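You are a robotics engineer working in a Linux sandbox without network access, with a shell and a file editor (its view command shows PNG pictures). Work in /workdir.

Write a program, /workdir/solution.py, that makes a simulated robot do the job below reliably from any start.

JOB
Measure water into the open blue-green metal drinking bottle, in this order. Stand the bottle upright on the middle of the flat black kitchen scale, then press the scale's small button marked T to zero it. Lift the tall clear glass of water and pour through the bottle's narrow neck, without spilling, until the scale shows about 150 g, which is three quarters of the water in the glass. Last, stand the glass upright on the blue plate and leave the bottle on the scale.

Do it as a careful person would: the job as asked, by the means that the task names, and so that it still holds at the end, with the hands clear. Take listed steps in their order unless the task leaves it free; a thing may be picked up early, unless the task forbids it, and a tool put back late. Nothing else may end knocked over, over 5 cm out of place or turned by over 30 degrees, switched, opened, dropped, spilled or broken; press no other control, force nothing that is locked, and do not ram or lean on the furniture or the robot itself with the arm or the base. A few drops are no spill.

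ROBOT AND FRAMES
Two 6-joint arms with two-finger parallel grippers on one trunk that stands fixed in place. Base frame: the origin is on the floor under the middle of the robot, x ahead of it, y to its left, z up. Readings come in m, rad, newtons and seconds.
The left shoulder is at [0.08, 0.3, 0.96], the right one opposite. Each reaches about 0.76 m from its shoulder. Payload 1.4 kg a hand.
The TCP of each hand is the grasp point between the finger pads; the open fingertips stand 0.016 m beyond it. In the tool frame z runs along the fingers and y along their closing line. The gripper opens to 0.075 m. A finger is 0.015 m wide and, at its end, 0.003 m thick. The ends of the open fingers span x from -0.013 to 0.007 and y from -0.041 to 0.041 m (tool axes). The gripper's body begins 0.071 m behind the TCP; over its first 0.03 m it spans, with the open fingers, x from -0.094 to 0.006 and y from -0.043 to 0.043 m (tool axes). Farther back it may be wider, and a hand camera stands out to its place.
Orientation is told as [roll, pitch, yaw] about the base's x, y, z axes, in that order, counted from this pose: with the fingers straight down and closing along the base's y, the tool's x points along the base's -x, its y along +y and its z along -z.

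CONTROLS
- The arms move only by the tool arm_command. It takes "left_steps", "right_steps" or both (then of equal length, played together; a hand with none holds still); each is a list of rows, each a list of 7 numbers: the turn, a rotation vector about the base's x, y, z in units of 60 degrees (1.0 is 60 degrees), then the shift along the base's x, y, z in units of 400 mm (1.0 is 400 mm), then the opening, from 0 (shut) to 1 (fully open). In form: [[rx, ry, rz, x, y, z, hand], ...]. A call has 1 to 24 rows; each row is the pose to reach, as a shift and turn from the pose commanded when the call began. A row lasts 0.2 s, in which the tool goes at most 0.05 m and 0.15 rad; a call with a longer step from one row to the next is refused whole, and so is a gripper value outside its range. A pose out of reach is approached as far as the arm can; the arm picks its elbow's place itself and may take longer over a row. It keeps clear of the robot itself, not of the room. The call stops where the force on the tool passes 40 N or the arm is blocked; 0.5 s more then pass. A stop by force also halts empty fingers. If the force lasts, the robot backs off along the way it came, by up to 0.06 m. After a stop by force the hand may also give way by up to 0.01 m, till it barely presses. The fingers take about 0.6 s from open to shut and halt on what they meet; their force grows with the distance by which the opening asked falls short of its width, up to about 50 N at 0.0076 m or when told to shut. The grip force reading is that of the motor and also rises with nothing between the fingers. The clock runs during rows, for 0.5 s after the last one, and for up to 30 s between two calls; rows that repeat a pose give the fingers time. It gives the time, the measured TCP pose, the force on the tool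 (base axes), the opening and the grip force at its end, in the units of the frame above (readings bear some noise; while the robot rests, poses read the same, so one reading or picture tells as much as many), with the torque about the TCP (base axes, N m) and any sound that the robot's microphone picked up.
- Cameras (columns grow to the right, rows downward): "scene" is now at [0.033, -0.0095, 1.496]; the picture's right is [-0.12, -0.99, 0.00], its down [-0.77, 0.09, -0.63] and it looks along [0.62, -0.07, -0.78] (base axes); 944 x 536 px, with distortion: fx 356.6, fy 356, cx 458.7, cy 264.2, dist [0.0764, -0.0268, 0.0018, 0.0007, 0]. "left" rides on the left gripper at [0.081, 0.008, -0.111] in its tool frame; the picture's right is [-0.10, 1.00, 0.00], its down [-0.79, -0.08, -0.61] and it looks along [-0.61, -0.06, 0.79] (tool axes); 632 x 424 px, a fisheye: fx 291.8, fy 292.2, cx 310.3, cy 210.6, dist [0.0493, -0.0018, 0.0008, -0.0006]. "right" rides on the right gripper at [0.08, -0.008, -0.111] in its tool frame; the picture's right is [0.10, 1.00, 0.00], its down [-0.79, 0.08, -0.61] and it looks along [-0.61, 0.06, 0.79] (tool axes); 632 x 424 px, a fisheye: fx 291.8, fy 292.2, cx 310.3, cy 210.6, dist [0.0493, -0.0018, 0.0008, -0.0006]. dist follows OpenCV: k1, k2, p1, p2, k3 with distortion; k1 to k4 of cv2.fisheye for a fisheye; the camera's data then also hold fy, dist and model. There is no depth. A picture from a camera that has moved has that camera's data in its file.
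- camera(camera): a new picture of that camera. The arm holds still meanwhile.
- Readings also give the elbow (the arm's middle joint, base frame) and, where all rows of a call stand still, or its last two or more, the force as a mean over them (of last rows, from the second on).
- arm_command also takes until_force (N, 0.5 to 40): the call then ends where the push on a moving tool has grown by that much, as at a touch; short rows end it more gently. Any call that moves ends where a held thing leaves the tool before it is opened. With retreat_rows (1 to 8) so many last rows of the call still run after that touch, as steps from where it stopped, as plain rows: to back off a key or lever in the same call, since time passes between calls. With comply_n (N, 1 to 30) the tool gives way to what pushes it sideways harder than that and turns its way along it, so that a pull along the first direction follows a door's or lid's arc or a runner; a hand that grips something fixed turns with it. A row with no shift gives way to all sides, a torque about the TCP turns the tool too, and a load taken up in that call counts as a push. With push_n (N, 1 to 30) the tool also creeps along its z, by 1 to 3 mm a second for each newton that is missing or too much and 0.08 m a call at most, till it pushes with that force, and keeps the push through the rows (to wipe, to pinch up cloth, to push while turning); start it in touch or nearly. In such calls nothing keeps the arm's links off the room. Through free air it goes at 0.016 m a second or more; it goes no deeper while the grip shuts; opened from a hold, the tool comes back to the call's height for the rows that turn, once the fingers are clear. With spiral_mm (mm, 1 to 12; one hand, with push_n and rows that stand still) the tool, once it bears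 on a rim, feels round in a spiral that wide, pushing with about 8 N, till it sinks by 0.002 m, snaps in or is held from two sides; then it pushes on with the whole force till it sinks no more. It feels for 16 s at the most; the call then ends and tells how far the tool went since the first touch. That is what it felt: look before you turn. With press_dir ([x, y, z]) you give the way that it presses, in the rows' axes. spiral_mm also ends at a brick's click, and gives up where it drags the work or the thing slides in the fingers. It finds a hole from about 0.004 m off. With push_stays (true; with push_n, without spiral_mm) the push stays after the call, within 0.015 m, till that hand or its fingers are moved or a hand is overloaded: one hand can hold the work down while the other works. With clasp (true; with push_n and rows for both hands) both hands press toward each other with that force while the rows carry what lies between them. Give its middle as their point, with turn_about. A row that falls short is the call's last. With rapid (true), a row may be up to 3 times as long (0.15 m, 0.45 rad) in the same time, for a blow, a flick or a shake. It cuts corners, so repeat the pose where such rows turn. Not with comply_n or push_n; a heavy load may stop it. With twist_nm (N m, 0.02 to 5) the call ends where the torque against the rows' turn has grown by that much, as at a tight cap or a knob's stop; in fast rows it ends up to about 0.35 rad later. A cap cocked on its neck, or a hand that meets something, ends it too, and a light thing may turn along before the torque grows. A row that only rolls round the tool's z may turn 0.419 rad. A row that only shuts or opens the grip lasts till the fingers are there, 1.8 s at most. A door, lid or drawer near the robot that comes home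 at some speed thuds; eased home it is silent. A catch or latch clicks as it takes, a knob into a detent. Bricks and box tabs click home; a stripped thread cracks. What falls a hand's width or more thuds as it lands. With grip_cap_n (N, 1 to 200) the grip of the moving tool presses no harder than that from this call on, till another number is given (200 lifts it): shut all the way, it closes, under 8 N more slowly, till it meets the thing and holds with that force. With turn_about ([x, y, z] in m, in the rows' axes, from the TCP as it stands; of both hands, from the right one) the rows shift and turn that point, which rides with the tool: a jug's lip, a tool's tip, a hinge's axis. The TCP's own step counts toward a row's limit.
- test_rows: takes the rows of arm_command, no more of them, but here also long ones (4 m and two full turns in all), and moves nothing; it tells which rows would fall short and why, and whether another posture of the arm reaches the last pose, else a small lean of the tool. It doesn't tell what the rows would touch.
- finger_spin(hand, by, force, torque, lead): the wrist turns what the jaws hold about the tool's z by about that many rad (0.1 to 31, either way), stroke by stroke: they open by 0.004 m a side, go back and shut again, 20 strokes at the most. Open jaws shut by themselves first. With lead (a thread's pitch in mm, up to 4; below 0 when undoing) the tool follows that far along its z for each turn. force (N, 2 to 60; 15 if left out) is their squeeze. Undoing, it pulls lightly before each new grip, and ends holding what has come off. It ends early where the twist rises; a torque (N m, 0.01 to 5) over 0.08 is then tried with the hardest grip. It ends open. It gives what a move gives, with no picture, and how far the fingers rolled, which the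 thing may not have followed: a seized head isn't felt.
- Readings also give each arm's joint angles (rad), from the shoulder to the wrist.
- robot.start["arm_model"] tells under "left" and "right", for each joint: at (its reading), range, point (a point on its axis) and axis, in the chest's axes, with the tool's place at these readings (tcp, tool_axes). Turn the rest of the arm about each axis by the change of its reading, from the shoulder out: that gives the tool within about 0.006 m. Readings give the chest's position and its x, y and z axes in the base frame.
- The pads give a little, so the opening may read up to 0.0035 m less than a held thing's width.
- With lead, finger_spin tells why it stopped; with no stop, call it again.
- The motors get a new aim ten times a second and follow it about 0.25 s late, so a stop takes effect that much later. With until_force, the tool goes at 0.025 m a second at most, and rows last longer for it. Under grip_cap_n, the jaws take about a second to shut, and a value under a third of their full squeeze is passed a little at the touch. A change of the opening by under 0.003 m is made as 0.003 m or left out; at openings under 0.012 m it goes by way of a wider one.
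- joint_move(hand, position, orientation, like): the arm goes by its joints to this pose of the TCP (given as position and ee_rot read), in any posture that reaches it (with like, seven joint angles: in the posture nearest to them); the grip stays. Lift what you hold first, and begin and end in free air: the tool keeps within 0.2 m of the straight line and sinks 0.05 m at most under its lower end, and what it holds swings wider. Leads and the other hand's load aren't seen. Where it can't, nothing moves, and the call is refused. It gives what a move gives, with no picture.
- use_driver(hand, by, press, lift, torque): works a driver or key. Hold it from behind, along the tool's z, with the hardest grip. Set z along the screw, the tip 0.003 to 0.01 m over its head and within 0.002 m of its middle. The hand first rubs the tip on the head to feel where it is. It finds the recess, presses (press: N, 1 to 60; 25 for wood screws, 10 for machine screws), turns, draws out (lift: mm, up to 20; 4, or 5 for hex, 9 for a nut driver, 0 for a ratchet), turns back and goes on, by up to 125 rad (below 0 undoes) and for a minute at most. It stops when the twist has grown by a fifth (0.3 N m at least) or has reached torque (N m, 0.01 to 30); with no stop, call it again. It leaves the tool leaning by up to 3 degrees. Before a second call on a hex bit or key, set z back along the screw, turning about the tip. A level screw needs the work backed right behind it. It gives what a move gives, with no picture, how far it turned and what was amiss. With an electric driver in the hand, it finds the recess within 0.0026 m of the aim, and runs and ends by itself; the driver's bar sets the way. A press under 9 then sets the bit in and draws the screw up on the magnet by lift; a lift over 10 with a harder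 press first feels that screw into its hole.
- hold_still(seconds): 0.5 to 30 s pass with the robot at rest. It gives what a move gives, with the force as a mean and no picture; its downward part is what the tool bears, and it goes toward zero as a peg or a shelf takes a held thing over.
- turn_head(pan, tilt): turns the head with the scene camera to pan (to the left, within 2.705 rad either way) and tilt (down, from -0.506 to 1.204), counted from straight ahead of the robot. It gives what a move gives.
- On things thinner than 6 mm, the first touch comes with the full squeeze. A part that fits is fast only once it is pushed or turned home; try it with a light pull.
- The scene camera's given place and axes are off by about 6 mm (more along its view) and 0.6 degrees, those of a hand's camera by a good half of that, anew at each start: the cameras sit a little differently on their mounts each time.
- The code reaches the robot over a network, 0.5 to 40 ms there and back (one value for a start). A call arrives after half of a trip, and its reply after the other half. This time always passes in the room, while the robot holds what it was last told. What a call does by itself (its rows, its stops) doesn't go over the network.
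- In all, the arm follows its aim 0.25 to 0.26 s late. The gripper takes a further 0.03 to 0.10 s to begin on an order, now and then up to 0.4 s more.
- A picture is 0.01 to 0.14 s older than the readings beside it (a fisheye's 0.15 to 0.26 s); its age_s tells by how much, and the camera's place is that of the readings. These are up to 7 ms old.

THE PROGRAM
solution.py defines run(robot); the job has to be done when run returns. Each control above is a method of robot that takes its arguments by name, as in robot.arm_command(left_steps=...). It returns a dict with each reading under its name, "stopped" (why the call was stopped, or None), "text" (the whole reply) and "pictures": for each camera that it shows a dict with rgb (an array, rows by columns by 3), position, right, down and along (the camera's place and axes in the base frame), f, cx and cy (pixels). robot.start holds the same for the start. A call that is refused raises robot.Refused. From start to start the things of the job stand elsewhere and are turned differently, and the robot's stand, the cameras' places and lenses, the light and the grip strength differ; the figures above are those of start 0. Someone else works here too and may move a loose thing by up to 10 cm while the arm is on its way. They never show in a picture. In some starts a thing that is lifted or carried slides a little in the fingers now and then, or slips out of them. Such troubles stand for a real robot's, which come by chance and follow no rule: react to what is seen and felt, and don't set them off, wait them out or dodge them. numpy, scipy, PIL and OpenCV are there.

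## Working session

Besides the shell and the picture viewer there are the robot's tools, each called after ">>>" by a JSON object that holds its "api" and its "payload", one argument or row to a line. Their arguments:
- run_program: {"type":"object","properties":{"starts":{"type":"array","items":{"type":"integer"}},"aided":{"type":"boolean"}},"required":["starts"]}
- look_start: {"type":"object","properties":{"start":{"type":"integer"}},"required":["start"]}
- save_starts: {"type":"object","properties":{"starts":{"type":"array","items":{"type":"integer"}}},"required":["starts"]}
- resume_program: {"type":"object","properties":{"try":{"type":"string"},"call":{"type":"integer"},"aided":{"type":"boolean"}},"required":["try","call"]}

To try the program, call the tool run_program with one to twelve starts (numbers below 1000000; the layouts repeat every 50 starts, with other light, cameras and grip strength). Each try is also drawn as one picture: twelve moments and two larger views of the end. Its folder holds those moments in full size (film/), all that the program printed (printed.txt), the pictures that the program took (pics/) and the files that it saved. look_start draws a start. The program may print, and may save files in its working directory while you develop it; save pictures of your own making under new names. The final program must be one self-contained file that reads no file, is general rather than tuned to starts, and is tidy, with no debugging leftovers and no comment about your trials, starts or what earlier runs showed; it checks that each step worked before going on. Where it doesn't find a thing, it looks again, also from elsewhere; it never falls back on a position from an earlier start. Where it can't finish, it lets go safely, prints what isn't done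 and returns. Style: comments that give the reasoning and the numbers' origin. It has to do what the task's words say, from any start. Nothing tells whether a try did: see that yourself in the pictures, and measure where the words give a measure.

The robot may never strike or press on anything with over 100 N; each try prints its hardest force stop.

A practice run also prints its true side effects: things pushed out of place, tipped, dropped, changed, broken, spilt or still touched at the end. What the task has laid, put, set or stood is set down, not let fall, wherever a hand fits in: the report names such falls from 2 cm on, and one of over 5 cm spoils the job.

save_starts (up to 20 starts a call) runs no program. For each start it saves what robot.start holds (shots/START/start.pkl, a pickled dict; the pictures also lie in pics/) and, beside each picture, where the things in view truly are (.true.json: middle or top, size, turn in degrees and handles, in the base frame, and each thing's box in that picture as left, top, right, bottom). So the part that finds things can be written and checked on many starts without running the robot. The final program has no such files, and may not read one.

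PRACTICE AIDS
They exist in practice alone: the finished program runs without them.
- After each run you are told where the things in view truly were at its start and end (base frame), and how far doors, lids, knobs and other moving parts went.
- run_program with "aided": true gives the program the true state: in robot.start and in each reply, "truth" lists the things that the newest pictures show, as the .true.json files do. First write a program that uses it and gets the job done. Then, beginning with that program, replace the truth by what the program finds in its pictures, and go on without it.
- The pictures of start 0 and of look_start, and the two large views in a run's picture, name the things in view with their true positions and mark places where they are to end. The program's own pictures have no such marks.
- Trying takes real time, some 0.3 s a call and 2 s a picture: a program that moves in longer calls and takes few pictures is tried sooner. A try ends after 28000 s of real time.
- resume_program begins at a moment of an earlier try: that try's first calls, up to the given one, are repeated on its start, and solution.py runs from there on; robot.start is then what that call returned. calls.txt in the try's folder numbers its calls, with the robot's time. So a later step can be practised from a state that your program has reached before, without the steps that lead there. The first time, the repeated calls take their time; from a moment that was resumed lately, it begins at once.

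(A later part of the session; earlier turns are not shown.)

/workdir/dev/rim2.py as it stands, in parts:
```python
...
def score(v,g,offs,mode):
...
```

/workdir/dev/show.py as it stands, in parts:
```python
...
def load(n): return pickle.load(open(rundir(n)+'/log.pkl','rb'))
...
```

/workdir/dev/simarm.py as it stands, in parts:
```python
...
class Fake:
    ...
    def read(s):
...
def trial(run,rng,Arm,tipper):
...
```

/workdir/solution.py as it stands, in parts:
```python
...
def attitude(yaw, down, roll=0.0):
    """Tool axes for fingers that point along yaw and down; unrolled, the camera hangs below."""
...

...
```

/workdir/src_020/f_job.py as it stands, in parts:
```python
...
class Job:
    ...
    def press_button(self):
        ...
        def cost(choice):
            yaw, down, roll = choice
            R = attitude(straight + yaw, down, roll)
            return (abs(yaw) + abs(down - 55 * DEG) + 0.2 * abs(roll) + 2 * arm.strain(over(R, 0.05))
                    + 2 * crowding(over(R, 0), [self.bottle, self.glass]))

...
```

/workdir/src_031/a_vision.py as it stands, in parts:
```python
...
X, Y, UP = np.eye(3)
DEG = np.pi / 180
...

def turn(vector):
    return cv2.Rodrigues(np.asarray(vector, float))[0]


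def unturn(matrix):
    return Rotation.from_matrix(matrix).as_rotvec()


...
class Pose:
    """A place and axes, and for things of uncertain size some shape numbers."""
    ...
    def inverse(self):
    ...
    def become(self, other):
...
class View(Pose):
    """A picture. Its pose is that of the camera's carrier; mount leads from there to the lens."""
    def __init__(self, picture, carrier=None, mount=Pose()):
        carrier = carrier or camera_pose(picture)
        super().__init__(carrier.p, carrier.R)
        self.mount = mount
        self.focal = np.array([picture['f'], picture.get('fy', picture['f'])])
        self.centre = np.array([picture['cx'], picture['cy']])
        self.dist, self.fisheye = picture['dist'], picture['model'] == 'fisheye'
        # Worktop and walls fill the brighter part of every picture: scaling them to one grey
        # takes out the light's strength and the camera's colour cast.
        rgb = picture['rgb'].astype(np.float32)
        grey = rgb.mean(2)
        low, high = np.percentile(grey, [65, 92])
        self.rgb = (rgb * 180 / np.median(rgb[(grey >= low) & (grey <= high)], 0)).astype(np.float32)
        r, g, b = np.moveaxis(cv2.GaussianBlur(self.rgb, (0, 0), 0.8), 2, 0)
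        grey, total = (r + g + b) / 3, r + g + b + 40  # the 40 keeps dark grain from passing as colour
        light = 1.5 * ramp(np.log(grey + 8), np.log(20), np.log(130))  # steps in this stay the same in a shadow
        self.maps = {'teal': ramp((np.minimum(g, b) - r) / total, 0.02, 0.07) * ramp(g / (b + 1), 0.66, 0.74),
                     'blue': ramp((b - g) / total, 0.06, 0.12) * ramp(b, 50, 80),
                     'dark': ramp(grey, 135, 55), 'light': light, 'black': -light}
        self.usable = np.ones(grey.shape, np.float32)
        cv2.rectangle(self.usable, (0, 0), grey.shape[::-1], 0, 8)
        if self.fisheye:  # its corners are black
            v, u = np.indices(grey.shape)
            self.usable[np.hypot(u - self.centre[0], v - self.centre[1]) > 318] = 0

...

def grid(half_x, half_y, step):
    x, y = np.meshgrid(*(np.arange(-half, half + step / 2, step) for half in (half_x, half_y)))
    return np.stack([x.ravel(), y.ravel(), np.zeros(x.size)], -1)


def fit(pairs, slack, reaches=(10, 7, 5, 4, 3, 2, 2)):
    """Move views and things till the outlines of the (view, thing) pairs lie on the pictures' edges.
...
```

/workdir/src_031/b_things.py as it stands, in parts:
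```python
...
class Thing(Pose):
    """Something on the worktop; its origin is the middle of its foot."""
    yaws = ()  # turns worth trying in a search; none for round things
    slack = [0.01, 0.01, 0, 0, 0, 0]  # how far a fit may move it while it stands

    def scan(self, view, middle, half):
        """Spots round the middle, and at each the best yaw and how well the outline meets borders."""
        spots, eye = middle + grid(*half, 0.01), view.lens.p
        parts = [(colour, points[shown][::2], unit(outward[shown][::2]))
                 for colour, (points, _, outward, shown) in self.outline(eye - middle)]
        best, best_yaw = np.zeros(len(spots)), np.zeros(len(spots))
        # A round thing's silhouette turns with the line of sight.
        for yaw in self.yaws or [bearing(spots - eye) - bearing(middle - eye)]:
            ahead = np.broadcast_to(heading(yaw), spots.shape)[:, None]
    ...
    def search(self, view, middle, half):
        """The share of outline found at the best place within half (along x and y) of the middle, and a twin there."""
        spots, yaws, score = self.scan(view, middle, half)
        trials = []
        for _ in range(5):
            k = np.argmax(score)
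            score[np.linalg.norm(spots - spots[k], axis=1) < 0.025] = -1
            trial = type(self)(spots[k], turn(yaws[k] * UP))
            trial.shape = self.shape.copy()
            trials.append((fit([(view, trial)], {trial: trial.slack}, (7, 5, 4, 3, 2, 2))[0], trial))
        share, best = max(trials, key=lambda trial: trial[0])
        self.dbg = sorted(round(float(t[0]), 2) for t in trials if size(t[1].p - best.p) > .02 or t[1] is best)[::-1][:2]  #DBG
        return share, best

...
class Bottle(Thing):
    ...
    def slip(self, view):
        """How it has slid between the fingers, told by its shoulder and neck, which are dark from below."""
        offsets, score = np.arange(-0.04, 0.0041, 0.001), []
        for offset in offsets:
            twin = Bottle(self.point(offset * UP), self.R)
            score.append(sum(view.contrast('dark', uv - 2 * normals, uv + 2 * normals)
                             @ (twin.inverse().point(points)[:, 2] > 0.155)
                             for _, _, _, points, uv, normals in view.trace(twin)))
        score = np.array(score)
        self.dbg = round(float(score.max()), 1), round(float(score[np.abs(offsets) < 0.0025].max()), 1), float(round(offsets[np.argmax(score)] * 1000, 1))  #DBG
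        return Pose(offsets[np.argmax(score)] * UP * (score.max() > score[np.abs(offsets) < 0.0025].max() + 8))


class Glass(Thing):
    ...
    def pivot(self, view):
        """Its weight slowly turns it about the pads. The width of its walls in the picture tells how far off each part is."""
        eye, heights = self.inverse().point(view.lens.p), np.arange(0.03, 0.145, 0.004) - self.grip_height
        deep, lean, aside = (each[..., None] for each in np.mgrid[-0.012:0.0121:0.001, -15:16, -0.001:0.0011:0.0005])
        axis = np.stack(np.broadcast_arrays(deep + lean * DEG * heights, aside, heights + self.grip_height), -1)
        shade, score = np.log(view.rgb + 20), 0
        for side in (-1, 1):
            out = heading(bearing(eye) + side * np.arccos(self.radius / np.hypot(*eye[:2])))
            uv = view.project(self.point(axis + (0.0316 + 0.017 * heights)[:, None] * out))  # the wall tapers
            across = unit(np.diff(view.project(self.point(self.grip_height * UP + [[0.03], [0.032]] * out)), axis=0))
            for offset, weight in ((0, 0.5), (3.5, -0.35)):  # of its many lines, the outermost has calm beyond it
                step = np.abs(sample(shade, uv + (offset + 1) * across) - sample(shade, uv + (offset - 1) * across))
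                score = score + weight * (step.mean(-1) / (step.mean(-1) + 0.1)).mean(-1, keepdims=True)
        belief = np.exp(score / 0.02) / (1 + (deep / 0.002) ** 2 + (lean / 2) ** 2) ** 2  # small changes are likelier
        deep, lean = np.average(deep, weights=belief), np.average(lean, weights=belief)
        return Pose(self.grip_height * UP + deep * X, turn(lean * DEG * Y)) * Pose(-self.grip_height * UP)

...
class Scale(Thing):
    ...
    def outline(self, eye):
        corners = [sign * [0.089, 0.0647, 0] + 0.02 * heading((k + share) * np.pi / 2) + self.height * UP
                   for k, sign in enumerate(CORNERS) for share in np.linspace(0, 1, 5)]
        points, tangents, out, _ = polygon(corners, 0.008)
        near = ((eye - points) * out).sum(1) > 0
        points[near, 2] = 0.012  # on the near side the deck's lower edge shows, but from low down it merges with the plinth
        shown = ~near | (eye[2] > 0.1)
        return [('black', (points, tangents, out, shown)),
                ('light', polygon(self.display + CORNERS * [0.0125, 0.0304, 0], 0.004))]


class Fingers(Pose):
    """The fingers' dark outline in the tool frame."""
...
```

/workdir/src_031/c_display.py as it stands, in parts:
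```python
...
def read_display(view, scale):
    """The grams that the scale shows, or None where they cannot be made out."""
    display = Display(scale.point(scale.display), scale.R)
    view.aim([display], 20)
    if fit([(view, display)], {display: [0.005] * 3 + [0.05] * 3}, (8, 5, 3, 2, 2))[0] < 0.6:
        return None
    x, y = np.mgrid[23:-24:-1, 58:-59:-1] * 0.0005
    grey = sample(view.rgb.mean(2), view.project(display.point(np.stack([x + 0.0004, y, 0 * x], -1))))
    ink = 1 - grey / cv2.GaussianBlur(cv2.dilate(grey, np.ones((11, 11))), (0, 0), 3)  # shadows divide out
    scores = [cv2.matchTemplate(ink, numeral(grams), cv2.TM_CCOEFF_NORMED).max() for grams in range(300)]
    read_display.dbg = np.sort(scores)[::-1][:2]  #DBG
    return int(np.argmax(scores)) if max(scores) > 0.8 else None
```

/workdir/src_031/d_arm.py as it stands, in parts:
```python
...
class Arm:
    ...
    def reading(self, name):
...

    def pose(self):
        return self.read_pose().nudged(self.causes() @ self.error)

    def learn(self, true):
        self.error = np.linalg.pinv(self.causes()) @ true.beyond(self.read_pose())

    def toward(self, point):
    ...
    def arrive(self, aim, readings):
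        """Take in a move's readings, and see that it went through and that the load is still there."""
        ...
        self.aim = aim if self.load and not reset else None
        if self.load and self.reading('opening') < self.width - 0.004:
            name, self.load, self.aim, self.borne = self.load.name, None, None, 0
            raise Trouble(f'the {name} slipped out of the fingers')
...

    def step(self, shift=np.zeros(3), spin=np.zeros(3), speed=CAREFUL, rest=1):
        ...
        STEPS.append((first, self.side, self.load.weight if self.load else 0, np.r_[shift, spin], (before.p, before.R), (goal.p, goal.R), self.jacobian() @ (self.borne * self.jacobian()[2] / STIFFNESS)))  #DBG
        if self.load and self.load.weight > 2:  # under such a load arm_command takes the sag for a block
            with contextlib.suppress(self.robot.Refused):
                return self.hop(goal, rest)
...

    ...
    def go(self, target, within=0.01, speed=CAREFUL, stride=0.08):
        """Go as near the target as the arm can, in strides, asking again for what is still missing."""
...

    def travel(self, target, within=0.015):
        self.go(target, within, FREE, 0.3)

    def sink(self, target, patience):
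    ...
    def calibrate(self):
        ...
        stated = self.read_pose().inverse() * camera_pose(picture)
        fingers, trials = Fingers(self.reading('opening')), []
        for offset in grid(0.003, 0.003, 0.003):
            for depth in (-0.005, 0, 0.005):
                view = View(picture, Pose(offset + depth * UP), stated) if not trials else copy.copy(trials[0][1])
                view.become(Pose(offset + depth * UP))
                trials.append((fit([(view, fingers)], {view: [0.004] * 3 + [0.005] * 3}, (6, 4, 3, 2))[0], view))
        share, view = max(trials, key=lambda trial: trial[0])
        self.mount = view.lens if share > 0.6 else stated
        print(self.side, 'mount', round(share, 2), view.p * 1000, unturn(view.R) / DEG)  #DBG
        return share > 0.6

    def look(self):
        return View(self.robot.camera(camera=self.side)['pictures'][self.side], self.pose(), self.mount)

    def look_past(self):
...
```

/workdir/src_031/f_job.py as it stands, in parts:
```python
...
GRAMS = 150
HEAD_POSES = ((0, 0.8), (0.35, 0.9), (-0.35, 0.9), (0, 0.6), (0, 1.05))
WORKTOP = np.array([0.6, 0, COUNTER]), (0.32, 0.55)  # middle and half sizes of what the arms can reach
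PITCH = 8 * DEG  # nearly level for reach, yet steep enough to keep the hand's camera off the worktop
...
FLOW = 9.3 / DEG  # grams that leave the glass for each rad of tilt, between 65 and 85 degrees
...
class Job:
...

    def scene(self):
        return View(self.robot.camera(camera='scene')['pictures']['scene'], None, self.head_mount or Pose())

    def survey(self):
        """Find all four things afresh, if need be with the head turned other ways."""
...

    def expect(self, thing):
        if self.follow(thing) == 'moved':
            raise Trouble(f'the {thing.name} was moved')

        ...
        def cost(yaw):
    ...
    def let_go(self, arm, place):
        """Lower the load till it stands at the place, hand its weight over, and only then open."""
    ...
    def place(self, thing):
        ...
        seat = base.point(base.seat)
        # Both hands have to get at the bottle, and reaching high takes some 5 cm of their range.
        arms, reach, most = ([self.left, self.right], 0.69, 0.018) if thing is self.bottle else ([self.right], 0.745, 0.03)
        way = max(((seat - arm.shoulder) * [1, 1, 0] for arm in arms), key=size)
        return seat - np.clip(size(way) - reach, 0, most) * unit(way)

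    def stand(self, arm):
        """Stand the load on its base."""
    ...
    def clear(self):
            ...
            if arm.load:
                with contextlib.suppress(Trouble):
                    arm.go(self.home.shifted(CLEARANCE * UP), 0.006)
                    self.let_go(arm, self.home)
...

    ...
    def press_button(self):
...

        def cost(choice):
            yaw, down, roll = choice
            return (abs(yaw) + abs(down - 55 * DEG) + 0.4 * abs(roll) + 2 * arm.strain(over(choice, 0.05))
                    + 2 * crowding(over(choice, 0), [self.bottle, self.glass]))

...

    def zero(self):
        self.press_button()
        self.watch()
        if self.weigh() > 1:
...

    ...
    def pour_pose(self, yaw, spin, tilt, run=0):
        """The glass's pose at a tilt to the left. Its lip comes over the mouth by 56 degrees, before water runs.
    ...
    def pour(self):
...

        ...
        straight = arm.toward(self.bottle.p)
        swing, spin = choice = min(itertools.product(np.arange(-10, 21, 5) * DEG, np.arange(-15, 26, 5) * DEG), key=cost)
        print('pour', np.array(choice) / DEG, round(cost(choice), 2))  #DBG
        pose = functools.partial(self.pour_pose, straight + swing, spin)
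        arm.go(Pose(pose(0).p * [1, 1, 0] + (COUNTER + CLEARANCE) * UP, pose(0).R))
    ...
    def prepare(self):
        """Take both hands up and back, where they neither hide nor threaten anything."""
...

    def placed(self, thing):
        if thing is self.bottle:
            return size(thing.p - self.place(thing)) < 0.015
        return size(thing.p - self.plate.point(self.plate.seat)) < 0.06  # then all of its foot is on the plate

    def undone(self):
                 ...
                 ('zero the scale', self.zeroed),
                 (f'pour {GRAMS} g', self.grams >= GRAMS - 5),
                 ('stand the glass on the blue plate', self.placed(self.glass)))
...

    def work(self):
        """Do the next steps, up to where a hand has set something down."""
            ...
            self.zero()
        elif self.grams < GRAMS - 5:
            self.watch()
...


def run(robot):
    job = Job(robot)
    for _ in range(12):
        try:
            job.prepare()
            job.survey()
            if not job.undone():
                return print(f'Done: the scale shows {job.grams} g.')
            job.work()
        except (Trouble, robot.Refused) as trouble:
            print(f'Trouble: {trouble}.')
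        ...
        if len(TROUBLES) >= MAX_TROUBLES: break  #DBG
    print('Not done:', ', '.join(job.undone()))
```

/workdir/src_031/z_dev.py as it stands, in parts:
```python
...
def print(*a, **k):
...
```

```bash
cd /workdir && python3 - <<'E'
def edit(p,pairs):
    s=open(p).read()
    for a,b in pairs:
        assert s.count(a)==1,(p,a,s.count(a))
        s=s.replace(a,b)
    open(p,'w').write(s)
edit('src/a_vision.py',[
("""        self.maps = {'teal':""","""        # Each map rises across the gap between a thing's measured colour and that of its surroundings.
        self.maps = {'teal':"""),
("""        if self.fisheye:  # its corners are black
""","""        if self.fisheye:  # outside its image circle the picture is black
"""),
("""def grid(half_x, half_y, step):
""","""def grid(half_x, half_y, step):
    \"\"\"Level offsets that fill a rectangle.\"\"\"
"""),
("""def turn(vector):
""","""def turn(vector):
    \"\"\"The matrix of a rotation vector.\"\"\"
"""),
("""def unturn(matrix):
""","""def unturn(matrix):
    \"\"\"The rotation vector of a matrix.\"\"\"
"""),
])
edit('src/b_things.py',[
("""    \"\"\"Something on the worktop; its origin is the middle of its foot.\"\"\"
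""","""    \"\"\"Something on the worktop; its origin is the middle of its foot.

    Each kind gives its name, radius and height, and the least share of its outline that tells it from clutter.
    \"\"\"
"""),
("""        trials = []
        for _ in range(5):
""","""        guesses = []
        for _ in range(5):  # the best separate spots each get a full fit
"""),
("""            trial = type(self)(spots[k], turn(yaws[k] * UP))
            trial.shape = self.shape.copy()
            trials.append((fit([(view, trial)], {trial: trial.slack}, (7, 5, 4, 3, 2, 2))[0], trial))
        share, best = max(trials, key=lambda trial: trial[0])
        self.dbg = sorted(round(float(t[0]), 2) for t in trials if""","""            twin = type(self)(spots[k], turn(yaws[k] * UP))
            twin.shape = self.shape.copy()
            guesses.append((fit([(view, twin)], {twin: twin.slack}, (7, 5, 4, 3, 2, 2))[0], twin))
        share, best = max(guesses, key=lambda guess: guess[0])
        self.dbg = sorted(round(float(t[0]), 2) for t in guesses if"""),
("""        \"\"\"Its weight slowly turns it about the pads. The width of its walls in the picture tells how far off each part is.\"\"\"
""","""        \"\"\"Its weight slowly turns it about the pads. Its width in the picture tells how far off each part is.\"\"\"
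"""),
("""        points[near, 2] = 0.012  # on the near side the deck's lower edge shows, but from low down it merges with the plinth
""","""        # On the near side the deck's lower edge shows, but from low down it merges with the plinth.
        points[near, 2] = 0.012
"""),
("""        return Pose(offsets[np.argmax(score)] * UP * (score.max() > score[np.abs(offsets) < 0.0025].max() + 8))
""","""        clear = score.max() > score[np.abs(offsets) < 0.0025].max() + 8  # about half of what a true match scores
        return Pose(clear * offsets[np.argmax(score)] * UP)
"""),
])
edit('src/c_display.py',[
("""    return int(np.argmax(scores)) if max(scores) > 0.8 else None
""","""    return int(np.argmax(scores)) if max(scores) > 0.8 else None  # a covered or smeared number matches worse
"""),
])
edit('src/d_arm.py',[
("""        fingers, trials = Fingers(self.reading('opening')), []
        for offset in grid(0.003, 0.003, 0.003):
            for depth in (-0.005, 0, 0.005):
                view = View(picture, Pose(offset + depth * UP), stated) if not trials else copy.copy(trials[0][1])
                view.become(Pose(offset + depth * UP))
                trials.append((fit([(view, fingers)], {view: [0.004] * 3 + [0.005] * 3}, (6, 4, 3, 2))[0], view))
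        share, view = max(trials, key=lambda trial: trial[0])
""","""        fingers, first, guesses = Fingers(self.reading('opening')), View(picture, Pose(), stated), []
        for offset, depth in itertools.product(grid(0.003, 0.003, 0.003), (-0.005, 0, 0.005)):
            view = copy.copy(first)
            view.become(Pose(offset + depth * UP))
            guesses.append((fit([(view, fingers)], {view: [0.004] * 3 + [0.005] * 3}, (6, 4, 3, 2))[0], view))
        share, view = max(guesses, key=lambda guess: guess[0])
"""),
("""        return share > 0.6

""","""
"""),
("""    def pose(self):
""","""    def pose(self):
        \"\"\"Where the tool is believed to be: its reading, corrected by what its camera has shown.\"\"\"
"""),
("""    def learn(self, true):
""","""    def learn(self, true):
        \"\"\"Explain the tool's seen pose by the smallest misreadings, so that the correction holds nearby too.\"\"\"
"""),
("""        if self.load and self.reading('opening') < self.width - 0.004:
""","""        if self.load and self.reading('opening') < self.width - 0.004:  # more than the pads can give
"""),
("""        if self.load and self.load.weight > 2:  # under such a load arm_command takes the sag for a block
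""","""        if self.load and self.load.weight > 2:  # beyond 2 N, arm_command may take the sag for a block
"""),
("""    def travel(self, target, within=0.015):
""","""    def travel(self, target, within=0.015):
        \"\"\"The same at speed, through free air.\"\"\"
"""),
("""    def look(self):
""","""    def look(self):
        \"\"\"A picture from the hand's camera.\"\"\"
"""),
])
edit('src/f_job.py',[
("""HEAD_POSES = ((0, 0.8), (0.35, 0.9), (-0.35, 0.9), (0, 0.6), (0, 1.05))
""","""TOLERANCE = 5  # grams short that need no topping up
HEAD_POSES = ((0, 0.8), (0.35, 0.9), (-0.35, 0.9), (0, 0.6), (0, 1.05))  # pan and tilt; the first sees the worktop
"""),
("""        # Both hands have to get at the bottle, and reaching high takes some 5 cm of their range.
        arms, reach, most = ([self.left, self.right], 0.69, 0.018) if thing is self.bottle else ([self.right], 0.745, 0.03)
""","""        if thing is self.bottle:  # both hands have to get at it, and reaching high takes some 5 cm of their range
            arms, reach, most = [self.left, self.right], 0.69, 0.018  # at the most, over the middle of the housing
        else:
            arms, reach, most = [self.right], 0.745, 0.03  # at the most, still on the plate's flat part
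"""),
("""        def cost(choice):
            tools = [self.pour_pose(straight + choice[0], choice[1], tilt * DEG) * arm.hold.inverse() for tilt in (57, 82)]
            return abs(choice[0]) + 2 * (25 * DEG - choice[1]) + sum(map(arm.strain, tools))
""","""        def cost(choice):  # the more spin, the lower the lip can go
            swing, spin = choice
            ends = [self.pour_pose(straight + swing, spin, tilt * DEG) * arm.hold.inverse() for tilt in (57, 82)]
            return abs(swing) + 2 * (25 * DEG - spin) + sum(map(arm.strain, ends))
"""),
("""        swing, spin = choice = min(itertools.product(np.arange(-10, 21, 5) * DEG, np.arange(-15, 26, 5) * DEG), key=cost)
        print('pour', np.array(choice) / DEG, round(cost(choice), 2))  #DBG
""","""        swing, spin = min(itertools.product(np.arange(-10, 21, 5) * DEG, np.arange(-15, 26, 5) * DEG), key=cost)
        print('pour', np.array((swing, spin)) / DEG, round(cost((swing, spin)), 2))  #DBG
"""),
("""                with contextlib.suppress(Trouble):
                    arm.go(self.home""","""                with contextlib.suppress(Trouble, self.robot.Refused):
                    arm.go(self.home"""),
("""                with contextlib.suppress(Trouble):
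                    self.let_go(arm, Pose(""","""                with contextlib.suppress(Trouble, self.robot.Refused):
                    self.let_go(arm, Pose("""),
("""                with contextlib.suppress(Trouble):
                    if arm.jaws""","""                with contextlib.suppress(Trouble, self.robot.Refused):
                    if arm.jaws"""),
("""    def zero(self):
""","""    def zero(self):
        \"\"\"Press T and see that the display reads zero.\"\"\"
"""),
("""    def scene(self):
""","""    def scene(self):
        \"\"\"A picture from the head.\"\"\"
"""),
("""    def expect(self, thing):
""","""    def expect(self, thing):
        \"\"\"Break off the step if someone has moved the thing.\"\"\"
"""),
("""    def placed(self, thing):
""","""    def placed(self, thing):
        \"\"\"Whether a thing was last seen where it is to stand.\"\"\"
"""),
("self.grams >= GRAMS - 5),","self.grams >= GRAMS - TOLERANCE),"),
("        elif self.grams < GRAMS - 5:","        elif self.grams < GRAMS - TOLERANCE:"),
("            if self.grams < GRAMS - 5:","            if self.grams < GRAMS - TOLERANCE:"),
("""    job = Job(robot)
    for _ in range(12):
        try:
            job.prepare()
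            job.survey()
            if not job.undone():
                return print(f'Done: the scale shows {job.grams} g.')
            job.work()
""","""    \"\"\"Look, do what is still to do, clear the hands away, and look again.\"\"\"
    job = Job(robot)
    for _ in range(12):  # three rounds when all goes well; each trouble costs one more
        try:
            job.prepare()
            job.survey()
            if not job.undone():
                break
            job.work()
"""),
("""    print('Not done:', ', '.join(job.undone()))
""","""    undone = job.undone()
    if job.grams > GRAMS + 2 * TOLERANCE:  # what is in the bottle cannot be taken back
        undone.append(f'stop at {GRAMS} g')
    print(f"Not done: {', '.join(undone)}." if undone else 'Done.', f'The scale showed {job.grams} g.')
"""),
])
E
python3 build.py final && awk 'length>120{print FNR": "length": "$0}' solution.py; sed -n '/^GRAMS/,$p' solution.py
```

```text
1226 lines
GRAMS = 150
TOLERANCE = 5  # grams short that need no topping up
HEAD_POSES = ((0, 0.8), (0.35, 0.9), (-0.35, 0.9), (0, 0.6), (0, 1.05))  # pan and tilt; the first sees the worktop
WORKTOP = np.array([0.6, 0, COUNTER]), (0.32, 0.55)  # middle and half sizes of what the arms can reach
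PITCH = 8 * DEG  # nearly level for reach, yet steep enough to keep the hand's camera off the worktop
CLEARANCE = 0.03  # under what is carried: more than the arm's error and sag, and little to fall
FLOW = 9.3 / DEG  # grams that leave the glass for each rad of tilt, between 65 and 85 degrees
TILT_STEP = 1.5 * DEG  # about 14 g a second: brisk enough for the stream to leave the lip, yet narrower than the neck


class Job:
    def __init__(self, robot):
        self.robot = robot
        self.left, self.right = Arm(robot, 'left'), Arm(robot, 'right')
        self.things = [kind(np.full(3, np.nan)) for kind in (Scale, Plate, Bottle, Glass)]
        self.scale, self.plate, self.bottle, self.glass = self.things
        self.bases = {self.bottle: self.scale, self.glass: self.plate}
        self.head_mount = None
        self.home = None  # where the load was taken from
        self.zeroed, self.grams = False, 0
        self.extra_height = 0  # of the lip over the mouth

    # ------------------------------------------------------------ seeing

    def scene(self):
        """A picture from the head."""
        return View(self.robot.camera(camera='scene')['pictures']['scene'], None, self.head_mount or Pose())

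    def survey(self):
        """Find all four things afresh, if need be with the head turned other ways."""
        missing = list(self.things)
        for pan, tilt in HEAD_POSES:
            self.robot.turn_head(pan=pan, tilt=tilt)
            view, seen = self.scene(), []
            for thing in list(missing):
                base = self.bases.get(thing)
                on_base = base and base not in missing and thing.locate(view, base.point(base.seat), (0.07, 0.07))
                if on_base or thing.locate(view, *WORKTOP):
                    missing.remove(thing)
                    seen.append(thing)
            if seen and not self.head_mount:  # the things' known sizes correct the camera's stated height and tilt
                stated = view.lens
                slack = {thing: [0.05, 0.05] + thing.slack[2:] for thing in seen}
                fit([(view, thing) for thing in seen], {view: [0.006] * 3 + [0.01] * 3, **slack}, (4, 3, 2, 2))
                self.head_mount = stated.inverse() * view.lens
            if not missing:
                break
        if (pan, tilt) != HEAD_POSES[0]:
            self.robot.turn_head(pan=HEAD_POSES[0][0], tilt=HEAD_POSES[0][1])
        for thing in missing:
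            thing.p = np.full(3, np.nan)
        if missing:
            raise Trouble(f'the {missing[0].name} is not to be seen standing')

    def follow(self, thing):
        """See with the head whether a thing is still 'there', was 'moved' (it is then followed) or is 'hidden'."""
        view = self.scene()
        share, twin = thing.search(view, thing.p, (0.13, 0.13))
        if size(twin.p - thing.p) < 0.012 and share > 0.3:  # a hand may cover half of it
            return 'there'
        if share < thing.least:
            return 'hidden'
        thing.become(twin)
        return 'moved'

    def expect(self, thing):
        """Break off the step if someone has moved the thing."""
        if self.follow(thing) == 'moved':
            raise Trouble(f'the {thing.name} was moved')

    def sight(self, arm, thing, others, span):
        """Learn from the hand's camera where the hand is beside a thing; the others steady the fit.

        span is how many pixels the picture may be off, and so also how far the last estimate is trusted.
        """
        view, others = arm.look_past(), copy.deepcopy(others)
        view.aim([thing], span)
        slack = {view: [min(0.012, 0.0004 * span)] * 3 + [min(0.03, 0.001 * span)] * 3,
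                 **{other: 0.3 * np.array(other.slack) for other in others}}
        shares = fit([(view, each) for each in [thing] + others], slack, (12, 10, 7, 5, 3, 2, 2)[2 * (span < 20):])
        if shares[0] < thing.least:
            raise Trouble(f'the {arm.side} hand does not see the {thing.name} where it should be')
        arm.learn(view)

    def weigh(self):
        """The grams on the display, as the left hand sees them."""
        for _ in range(3):
            view = self.left.look()
            grams = read_display(view, self.scale)
            if grams is not None:
                return grams
        raise Trouble('the display cannot be read')

    # ------------------------------------------------------------ taking and setting down

    def pick(self, arm, thing, shy=0):
        """Take a standing thing from the side, with the grasp point shy of its axis, and lift it clear."""
        def stand_off(yaw, back):
            height = thing.grip_height + 0.2 * (back - shy)
            return Pose(thing.p + height * UP - back * heading(yaw), attitude(yaw, PITCH))

        def cost(yaw):
            poses = [stand_off(yaw, back) for back in (0, 0.035, 0.07)]
            return 2 * abs(yaw - straight) + sum(arm.strain(pose) + crowding(pose, others) for pose in poses)

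        others = [other for other in self.things if other is not thing]
        straight = arm.toward(thing.p)
        yaw = min(straight + np.arange(-75, 76, 15) * DEG, key=cost)
        # The first halt is far enough off to spare a thing that was meanwhile moved toward the hand.
        arm.jaws = 1.0
        first = next((back for back in (0.16, 0.125, 0.09) if arm.strain(stand_off(yaw, back)) < 1), 0.07)
        arm.tuck(straight)
        arm.travel(stand_off(yaw, first))
        self.expect(thing)
        landmarks = [self.bottle] if thing is self.glass else []
        self.sight(arm, thing, landmarks, 60)
        for back, span in ((0.115, 24), (0.075, 16), (0.04, 12)):
            arm.reach(stand_off(yaw, min(back, first)), 0.003)
            if back > 0.1:
                self.expect(thing)
            self.sight(arm, thing, landmarks, span)
        for back in (0.03, shy):
            arm.reach(stand_off(yaw, back), 0.002)
        arm.grip(0.0)
        if abs(arm.reading('opening') - 2 * thing.radius) > 0.005:
            raise Trouble(f'the fingers missed the {thing.name}')
        # The pads centre it between them.
        self.home = Pose(thing.p, turn(yaw * UP))
        hold = arm.pose().inverse() * self.home
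        axis = unit(hold.R[:, 2] * [1, 0, 1])
        arm.hold = Pose(hold.p * [1, 0, 1], np.array([np.cross(Y, axis), Y, axis]).T)
        arm.load, arm.width = thing, arm.reading('opening')
        arm.step()  # takes up the weight
        arm.go(self.home.shifted(CLEARANCE * UP), 0.008)

    def let_go(self, arm, place):
        """Lower the load till it stands at the place, hand its weight over, and only then open."""
        arm.sink(place, 2)
        arm.load = None
        arm.step()
        arm.grip(1.0)

    def place(self, thing):
        """Where a thing is to stand: on its base's middle, or just short of it where an arm's reach ends."""
        base = self.bases[thing]
        seat = base.point(base.seat)
        if thing is self.bottle:  # both hands have to get at it, and reaching high takes some 5 cm of their range
            arms, reach, most = [self.left, self.right], 0.69, 0.018  # at the most, over the middle of the housing
        else:
            arms, reach, most = [self.right], 0.745, 0.03  # at the most, still on the plate's flat part
        way = max(((seat - arm.shoulder) * [1, 1, 0] for arm in arms), key=size)
        return seat - np.clip(size(way) - reach, 0, most) * unit(way)

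    def stand(self, arm):
        """Stand the load on its base."""
        thing, base = arm.load, self.bases[arm.load]
        self.follow(base)
        for _ in range(3):
            yaw = arm.toward(self.place(thing))
            # As the base takes the weight, the soft wrist tips up and slides the foot 4 mm on.
            place = Pose(self.place(thing) - 0.004 * heading(yaw), turn(yaw * UP))
            over = place.shifted(CLEARANCE * UP - 0.01 * heading(yaw))  # the arm reaches less far up there
            if thing.p[2] < over.p[2] - 0.008:  # rise before crossing the base's edge
                arm.go(Pose(thing.p * [1, 1, 0] + over.p[2] * UP, turn(bearing(thing.R[:, 0]) * UP)), 0.008)
            arm.go(over, 0.006)
            if self.follow(base) == 'there':
                arm.go(place.shifted(0.015 * UP), 0.005)
                if size(arm.miss(place)[0][:2]) > 0.025:
                    raise Trouble(f'the {base.name} is out of reach')
                return self.let_go(arm, place)
        raise Trouble(f'the {base.name} is not to be seen under the hand')

    def clear(self):
        """Put back what a hand still holds and take both hands out of the way."""
        for arm in (self.right, self.left):
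            if arm.load:
                with contextlib.suppress(Trouble, self.robot.Refused):
                    arm.go(self.home.shifted(CLEARANCE * UP), 0.006)
                    self.let_go(arm, self.home)
            if arm.load:  # the way back is barred: stand it where it is
                with contextlib.suppress(Trouble, self.robot.Refused):
                    self.let_go(arm, Pose(arm.load.p * [1, 1, 0] + COUNTER * UP, self.home.R))
            if not arm.parked and not arm.load:
                with contextlib.suppress(Trouble, self.robot.Refused):
                    if arm.jaws < 1:
                        arm.grip(1.0)
                    arm.back_off()
                    arm.park()

    # ------------------------------------------------------------ the scale

    def press_button(self):
        """Press T with a left fingertip."""
        arm, button = self.left, self.scale.point(self.scale.button)

        def over(choice, height, behind=0):
            yaw, down, roll = choice
            R, tip = attitude(straight + yaw, down, roll), [0.002, -0.0125 * np.sign(roll), 0.016]
            return Pose(button + height * UP - behind * heading(straight + yaw) - R @ tip, R)

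        def cost(choice):
            yaw, down, roll = choice
            return (abs(yaw) + abs(down - 55 * DEG) + 0.4 * abs(roll) + 2 * arm.strain(over(choice, 0.05))
                    + 2 * crowding(over(choice, 0), [self.bottle, self.glass]))

        straight = arm.toward(button)
        best = min(itertools.product(np.array([-20, 0, 20]) * DEG, np.arange(25, 66, 5) * DEG,
                                     np.arange(-90, 91, 45) * DEG), key=cost)
        # Rolled, shut fingers could pinch the button's edge in their seam: then the lower one presses alone.
        arm.jaws = 0.32 if best[2] else 0.0
        arm.travel(over(best, 0.07, 0.07))
        self.expect(self.scale)
        for height, behind, span in ((0.055, 0.02, 60), (0.035, 0, 24)):  # lower down, the glossy deck mirrors the wall
            arm.reach(over(best, height, behind), 0.003)
            self.sight(arm, self.scale, [self.bottle], span)
        arm.reach(over(best, 0.018), 0.003)
        arm.sink(over(best, 0), 5)
        arm.go(over(best, 0.04, 0.01))
        arm.travel(over(best, 0.09, 0.08), 0.02)

    def watch(self):
        """Hold the left camera where it reads the display, with the fingers well under the pouring hand."""
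        arm = self.left
        line = arm.toward(self.bottle.p)
        lens = self.bottle.p * [1, 1, 0] + (COUNTER + 0.19) * UP - 0.265 * heading(line + 8 * DEG)
        # Rolled on its side, the camera's wide angle runs upright and it looks 37 degrees left of the fingers.
        R = attitude(line - 30 * DEG, 18 * DEG, -90 * DEG)
        target = Pose(lens - R @ arm.mount.p, R)
        arm.jaws = 0.0
        arm.travel(target, 0.01)
        self.sight(arm, self.bottle, [self.scale], 60)

    def zero(self):
        """Press T and see that the display reads zero."""
        self.press_button()
        self.watch()
        if self.weigh() > 1:
            raise Trouble('the scale did not go to zero')
        self.zeroed = True

    # ------------------------------------------------------------ pouring

    def slid(self):
        """How far the glass hangs lower in the fingers than it was taken."""
        return self.right.hold.inverse().p[2] - self.glass.grip_height

    def pour_pose(self, yaw, spin, tilt, run=0):
        """The glass's pose at a tilt to the left. Its lip comes over the mouth by 56 degrees, before water runs.

        The hand is swung round the glass's axis by spin: one way lifts the lower finger's root off the
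        bottle, the other gains reach. The lip's height keeps that finger about 8 mm off the neck.
        The first trickle clings to the glass and drips behind the lip, while the full stream is thrown
        up to 2 cm forward. So the lip starts over the mouth's middle and draws back as the grams run.
        """
        R = turn(yaw * UP) @ turn(-tilt * X) @ turn(spin * UP)
        far, late = ramp(tilt, 56 * DEG, 25 * DEG), ramp(tilt, 57 * DEG, 82 * DEG)
        early_height, late_height = (np.interp(spin / DEG, (-15, 0, 25), row) for row in ((0.040, 0.031, 0.024),
                                                                                          (0.026, 0.019, 0.016)))
        height = (1 - late) * early_height + late * late_height + 0.5 * max(self.slid(), 0) + self.extra_height
        short = 0.001 + 0.006 * ramp(tilt, 62 * DEG, 57 * DEG) + 0.009 * ramp(run, 0, 70) + 0.085 * far
        lip = (self.bottle.point((self.bottle.height + height) * UP)
               - 0.08 * far * heading(yaw) - short * heading(yaw + 90 * DEG))
        return Pose(lip - R @ (self.glass.radius * heading(90 * DEG - spin) + self.glass.height * UP), R)

    def pour(self):
        """Bring the glass to the bottle, pour, and set it upright again beside the bottle."""
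        arm = self.right

        def cost(choice):  # the more spin, the lower the lip can go
            swing, spin = choice
            ends = [self.pour_pose(straight + swing, spin, tilt * DEG) * arm.hold.inverse() for tilt in (57, 82)]
            return abs(swing) + 2 * (25 * DEG - spin) + sum(map(arm.strain, ends))

        def approach(tilt, within, span):
            arm.go(pose(tilt * DEG), within)
            if self.slid() > 0.015:  # the rim would be too near the fingers to keep them off the bottle
                raise Trouble('the glass slid in the fingers')
            self.sight(arm, self.bottle, [self.scale], span)

        self.expect(self.bottle)
        straight = arm.toward(self.bottle.p)
        swing, spin = min(itertools.product(np.arange(-10, 21, 5) * DEG, np.arange(-15, 26, 5) * DEG), key=cost)
        pose = functools.partial(self.pour_pose, straight + swing, spin)
        arm.go(Pose(pose(0).p * [1, 1, 0] + (COUNTER + CLEARANCE) * UP, pose(0).R))
        full, before = self.glass.shape[0], self.grams
        # Water runs once its level surface reaches the lip.
        onset = np.arctan((self.glass.height - full) / self.glass.bore) if not before else 64 * DEG + before / FLOW
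        try:
            for tilt, span in ((0, 60), (25, 24), (45, 16)):
                approach(tilt, 0.006, span)
            for within in (0.004, 0.004, 0.004, 0.008):  # a reach that falls short gains 4 mm before water runs
                approach(57, 0.003, 12)
                if size(arm.miss(pose(57 * DEG))[0]) < within:
                    break
            else:
                raise Trouble('the lip does not come to rest over the mouth')
            self.tip(pose, onset)
        finally:
            for tilt in (max(self.glass.tilt - 12 * DEG, 0), 30 * DEG, 0):  # first end the stream over the mouth
                if arm.load and self.glass.tilt > tilt:
                    arm.go(pose(tilt), 0.012, stride=0.15)
        self.account(self.weigh())  # with the glass away, nothing but the water weighs
        self.extra_height += 0.004  # if that is too little, the glass may have weighed on the bottle

    def account(self, grams):
        """Book a reading: what the bottle has gained, the glass has lost."""
        self.glass.shape[0] -= (grams - self.grams) * 1e-6 / (np.pi * self.glass.bore ** 2)
        self.grams = grams

    def tip(self, pose, onset):
        """Tilt on till the display shows the amount. Small steps without a pause keep the stream steady."""
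        arm, tilt, before, coming = self.right, 57 * DEG, self.grams, 0
        while self.grams < GRAMS - 3:
            wanted = GRAMS - self.grams - coming
            if wanted < 3:
                self.drain()
                coming = 0
                continue
            if tilt < onset - 5 * DEG:
                tilt += 3 * DEG
            else:
                more = min(TILT_STEP, wanted / FLOW)
                tilt += more
                coming = more * FLOW + coming / 5  # a step's water shows a cycle later, and a fifth of it later still
            if tilt > 90 * DEG or (tilt - onset) * FLOW > self.grams - before + 80:
                raise Trouble('the scale does not show the water that should have run')
            shift, spin = arm.miss(pose(tilt, self.grams - before))
            shift[2] -= np.clip(shift[2], -0.0025, 0.0025)  # chasing the last of the height would jerk the arm
            arm.step(shift, spin, rest=0)
            arm.check_grip()
            self.account(self.weigh())

    def drain(self):
        """Wait till the display stands still or shows enough."""
        for _ in range(8):
            time.sleep(0.5)
            last = self.grams
            self.account(self.weigh())
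            if self.grams - last < 2 or self.grams >= GRAMS - 1:
                return

    # ------------------------------------------------------------ the steps in their order

    def prepare(self):
        """Take both hands up and back, where they neither hide nor threaten anything."""
        for arm in (self.left, self.right):
            if not arm.mount:
                pose = arm.pose()
                arm.travel(Pose([0.25, pose.p[1], COUNTER + 0.12], pose.R), 0.04)
                arm.park()
                arm.calibrate()

    def placed(self, thing):
        """Whether a thing was last seen where it is to stand."""
        if thing is self.bottle:
            return size(thing.p - self.place(thing)) < 0.015
        return size(thing.p - self.plate.point(self.plate.seat)) < 0.06  # then all of its foot is on the plate

    def undone(self):
        steps = (('stand the bottle on the scale', self.placed(self.bottle)),
                 ('zero the scale', self.zeroed),
                 (f'pour {GRAMS} g', self.grams >= GRAMS - TOLERANCE),
                 ('stand the glass on the blue plate', self.placed(self.glass)))
        return [step for step, done in steps if not done]

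    def work(self):
        """Do the next steps, up to where a hand has set something down."""
        if not self.placed(self.bottle):
            self.pick(self.left, self.bottle)
            return self.stand(self.left)
        if not self.zeroed:
            self.zero()
        elif self.grams < GRAMS - TOLERANCE:
            self.watch()
            self.grams = self.weigh()
        # Holding the glass nearer the fingertips lends the arm what a far bottle asks of it.
        self.pick(self.right, self.glass, np.clip(size((self.bottle.p - self.right.shoulder)[:2]) - 0.68, 0, 0.005))
        for _ in range(3):
            if self.grams < GRAMS - TOLERANCE:
                self.pour()
        self.stand(self.right)


def run(robot):
    """Look, do what is still to do, clear the hands away, and look again."""
    job = Job(robot)
    for _ in range(12):  # three rounds when all goes well; each trouble costs one more
        try:
            job.prepare()
            job.survey()
            if not job.undone():
                break
            job.work()
        except (Trouble, robot.Refused) as trouble:
            print(f'Trouble: {trouble}.')
        job.clear()
    undone = job.undone()
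    if job.grams > GRAMS + 2 * TOLERANCE:  # what is in the bottle cannot be taken back
        undone.append(f'stop at {GRAMS} g')
    print(f"Not done: {', '.join(undone)}." if undone else 'Done.', f'The scale showed {job.grams} g.')
```

```bash
cd /workdir && python3 - <<'E'
def edit(p,pairs):
    s=open(p).read()
    for a,b in pairs:
        assert s.count(a)==1,(p,a,s.count(a))
        s=s.replace(a,b)
    open(p,'w').write(s)
edit('src/f_job.py',[
("# about 14 g a second: brisk enough for the stream to leave the lip, yet narrower than the neck","# about 14 g a second: the stream springs clear of the glass, yet stays thin"),
("""        self.extra_height += 0.004  # if that is too little, the glass may have weighed on the bottle
""","""        self.extra_height += 0.004  # should more be needed now, the glass may have been resting on the neck
"""),
("""        # The first halt is far enough off to spare a thing that was meanwhile moved toward the hand.
        arm.jaws = 1.0
""","""        arm.jaws = 1.0
        # The first halt is far enough off to spare a thing that was meanwhile moved toward the hand.
"""),
("""            height = thing.grip_height + 0.2 * (back - shy)
""","""            height = thing.grip_height + 0.2 * (back - shy)  # coming down a slope leaves room while the aim is rough
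"""),
("""            R, tip = attitude(straight + yaw, down, roll), [0.002, -0.0125 * np.sign(roll), 0.016]
""","""            R = attitude(straight + yaw, down, roll)
            tip = [0.002, -0.0125 * np.sign(roll), 0.016]  # the pressing fingertip in the tool frame
"""),
("""            if tilt > 90 * DEG or (tilt - onset) * FLOW > self.grams - before + 80:
""","""            # 80 g allow for the display's lag and for an onset that was misjudged by 6 degrees.
            if tilt > 90 * DEG or (tilt - onset) * FLOW > self.grams - before + 80:
"""),
("""        if abs(arm.reading('opening') - 2 * thing.radius) > 0.005:
""","""        if abs(arm.reading('opening') - 2 * thing.radius) > 0.005:  # the pads give up to 3.5 mm
"""),
("""    def undone(self):
""","""    def undone(self):
        \"\"\"The steps that are still open.\"\"\"
"""),
])
E
python3 build.py final && awk 'length>120{print FNR": "length": "$0}' solution.py; cp -r src src_032; cp solution.py final_032.py; python3 - <<'E'
import ast,builtins,re
s=open('/workdir/solution.py').read();t=ast.parse(s)
names={n.id for n in ast.walk(t) if isinstance(n,ast.Name) and isinstance(n.ctx,ast.Load)}
defs={n.id for n in ast.walk(t) if isinstance(n,ast.Name) and isinstance(n.ctx,ast.Store)}|{n.name for n in ast.walk(t) if isinstance(n,(ast.FunctionDef,ast.ClassDef))}|{a.arg for n in ast.walk(t) if isinstance(n,ast.arguments) for a in n.args}|{a.asname or a.name for n in ast.walk(t) if isinstance(n,(ast.Import,ast.ImportFrom)) for a in n.names}|{n.name for n in ast.walk(t) if isinstance(n,ast.ExceptHandler)}
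print('undefined',names-defs-set(dir(builtins)))
print('unused',[d for d in defs if d and len(re.findall(r'\b'+d+r'\b',s))<2])
E
```

```text
1229 lines
undefined set()
unused ['__mul__']
```

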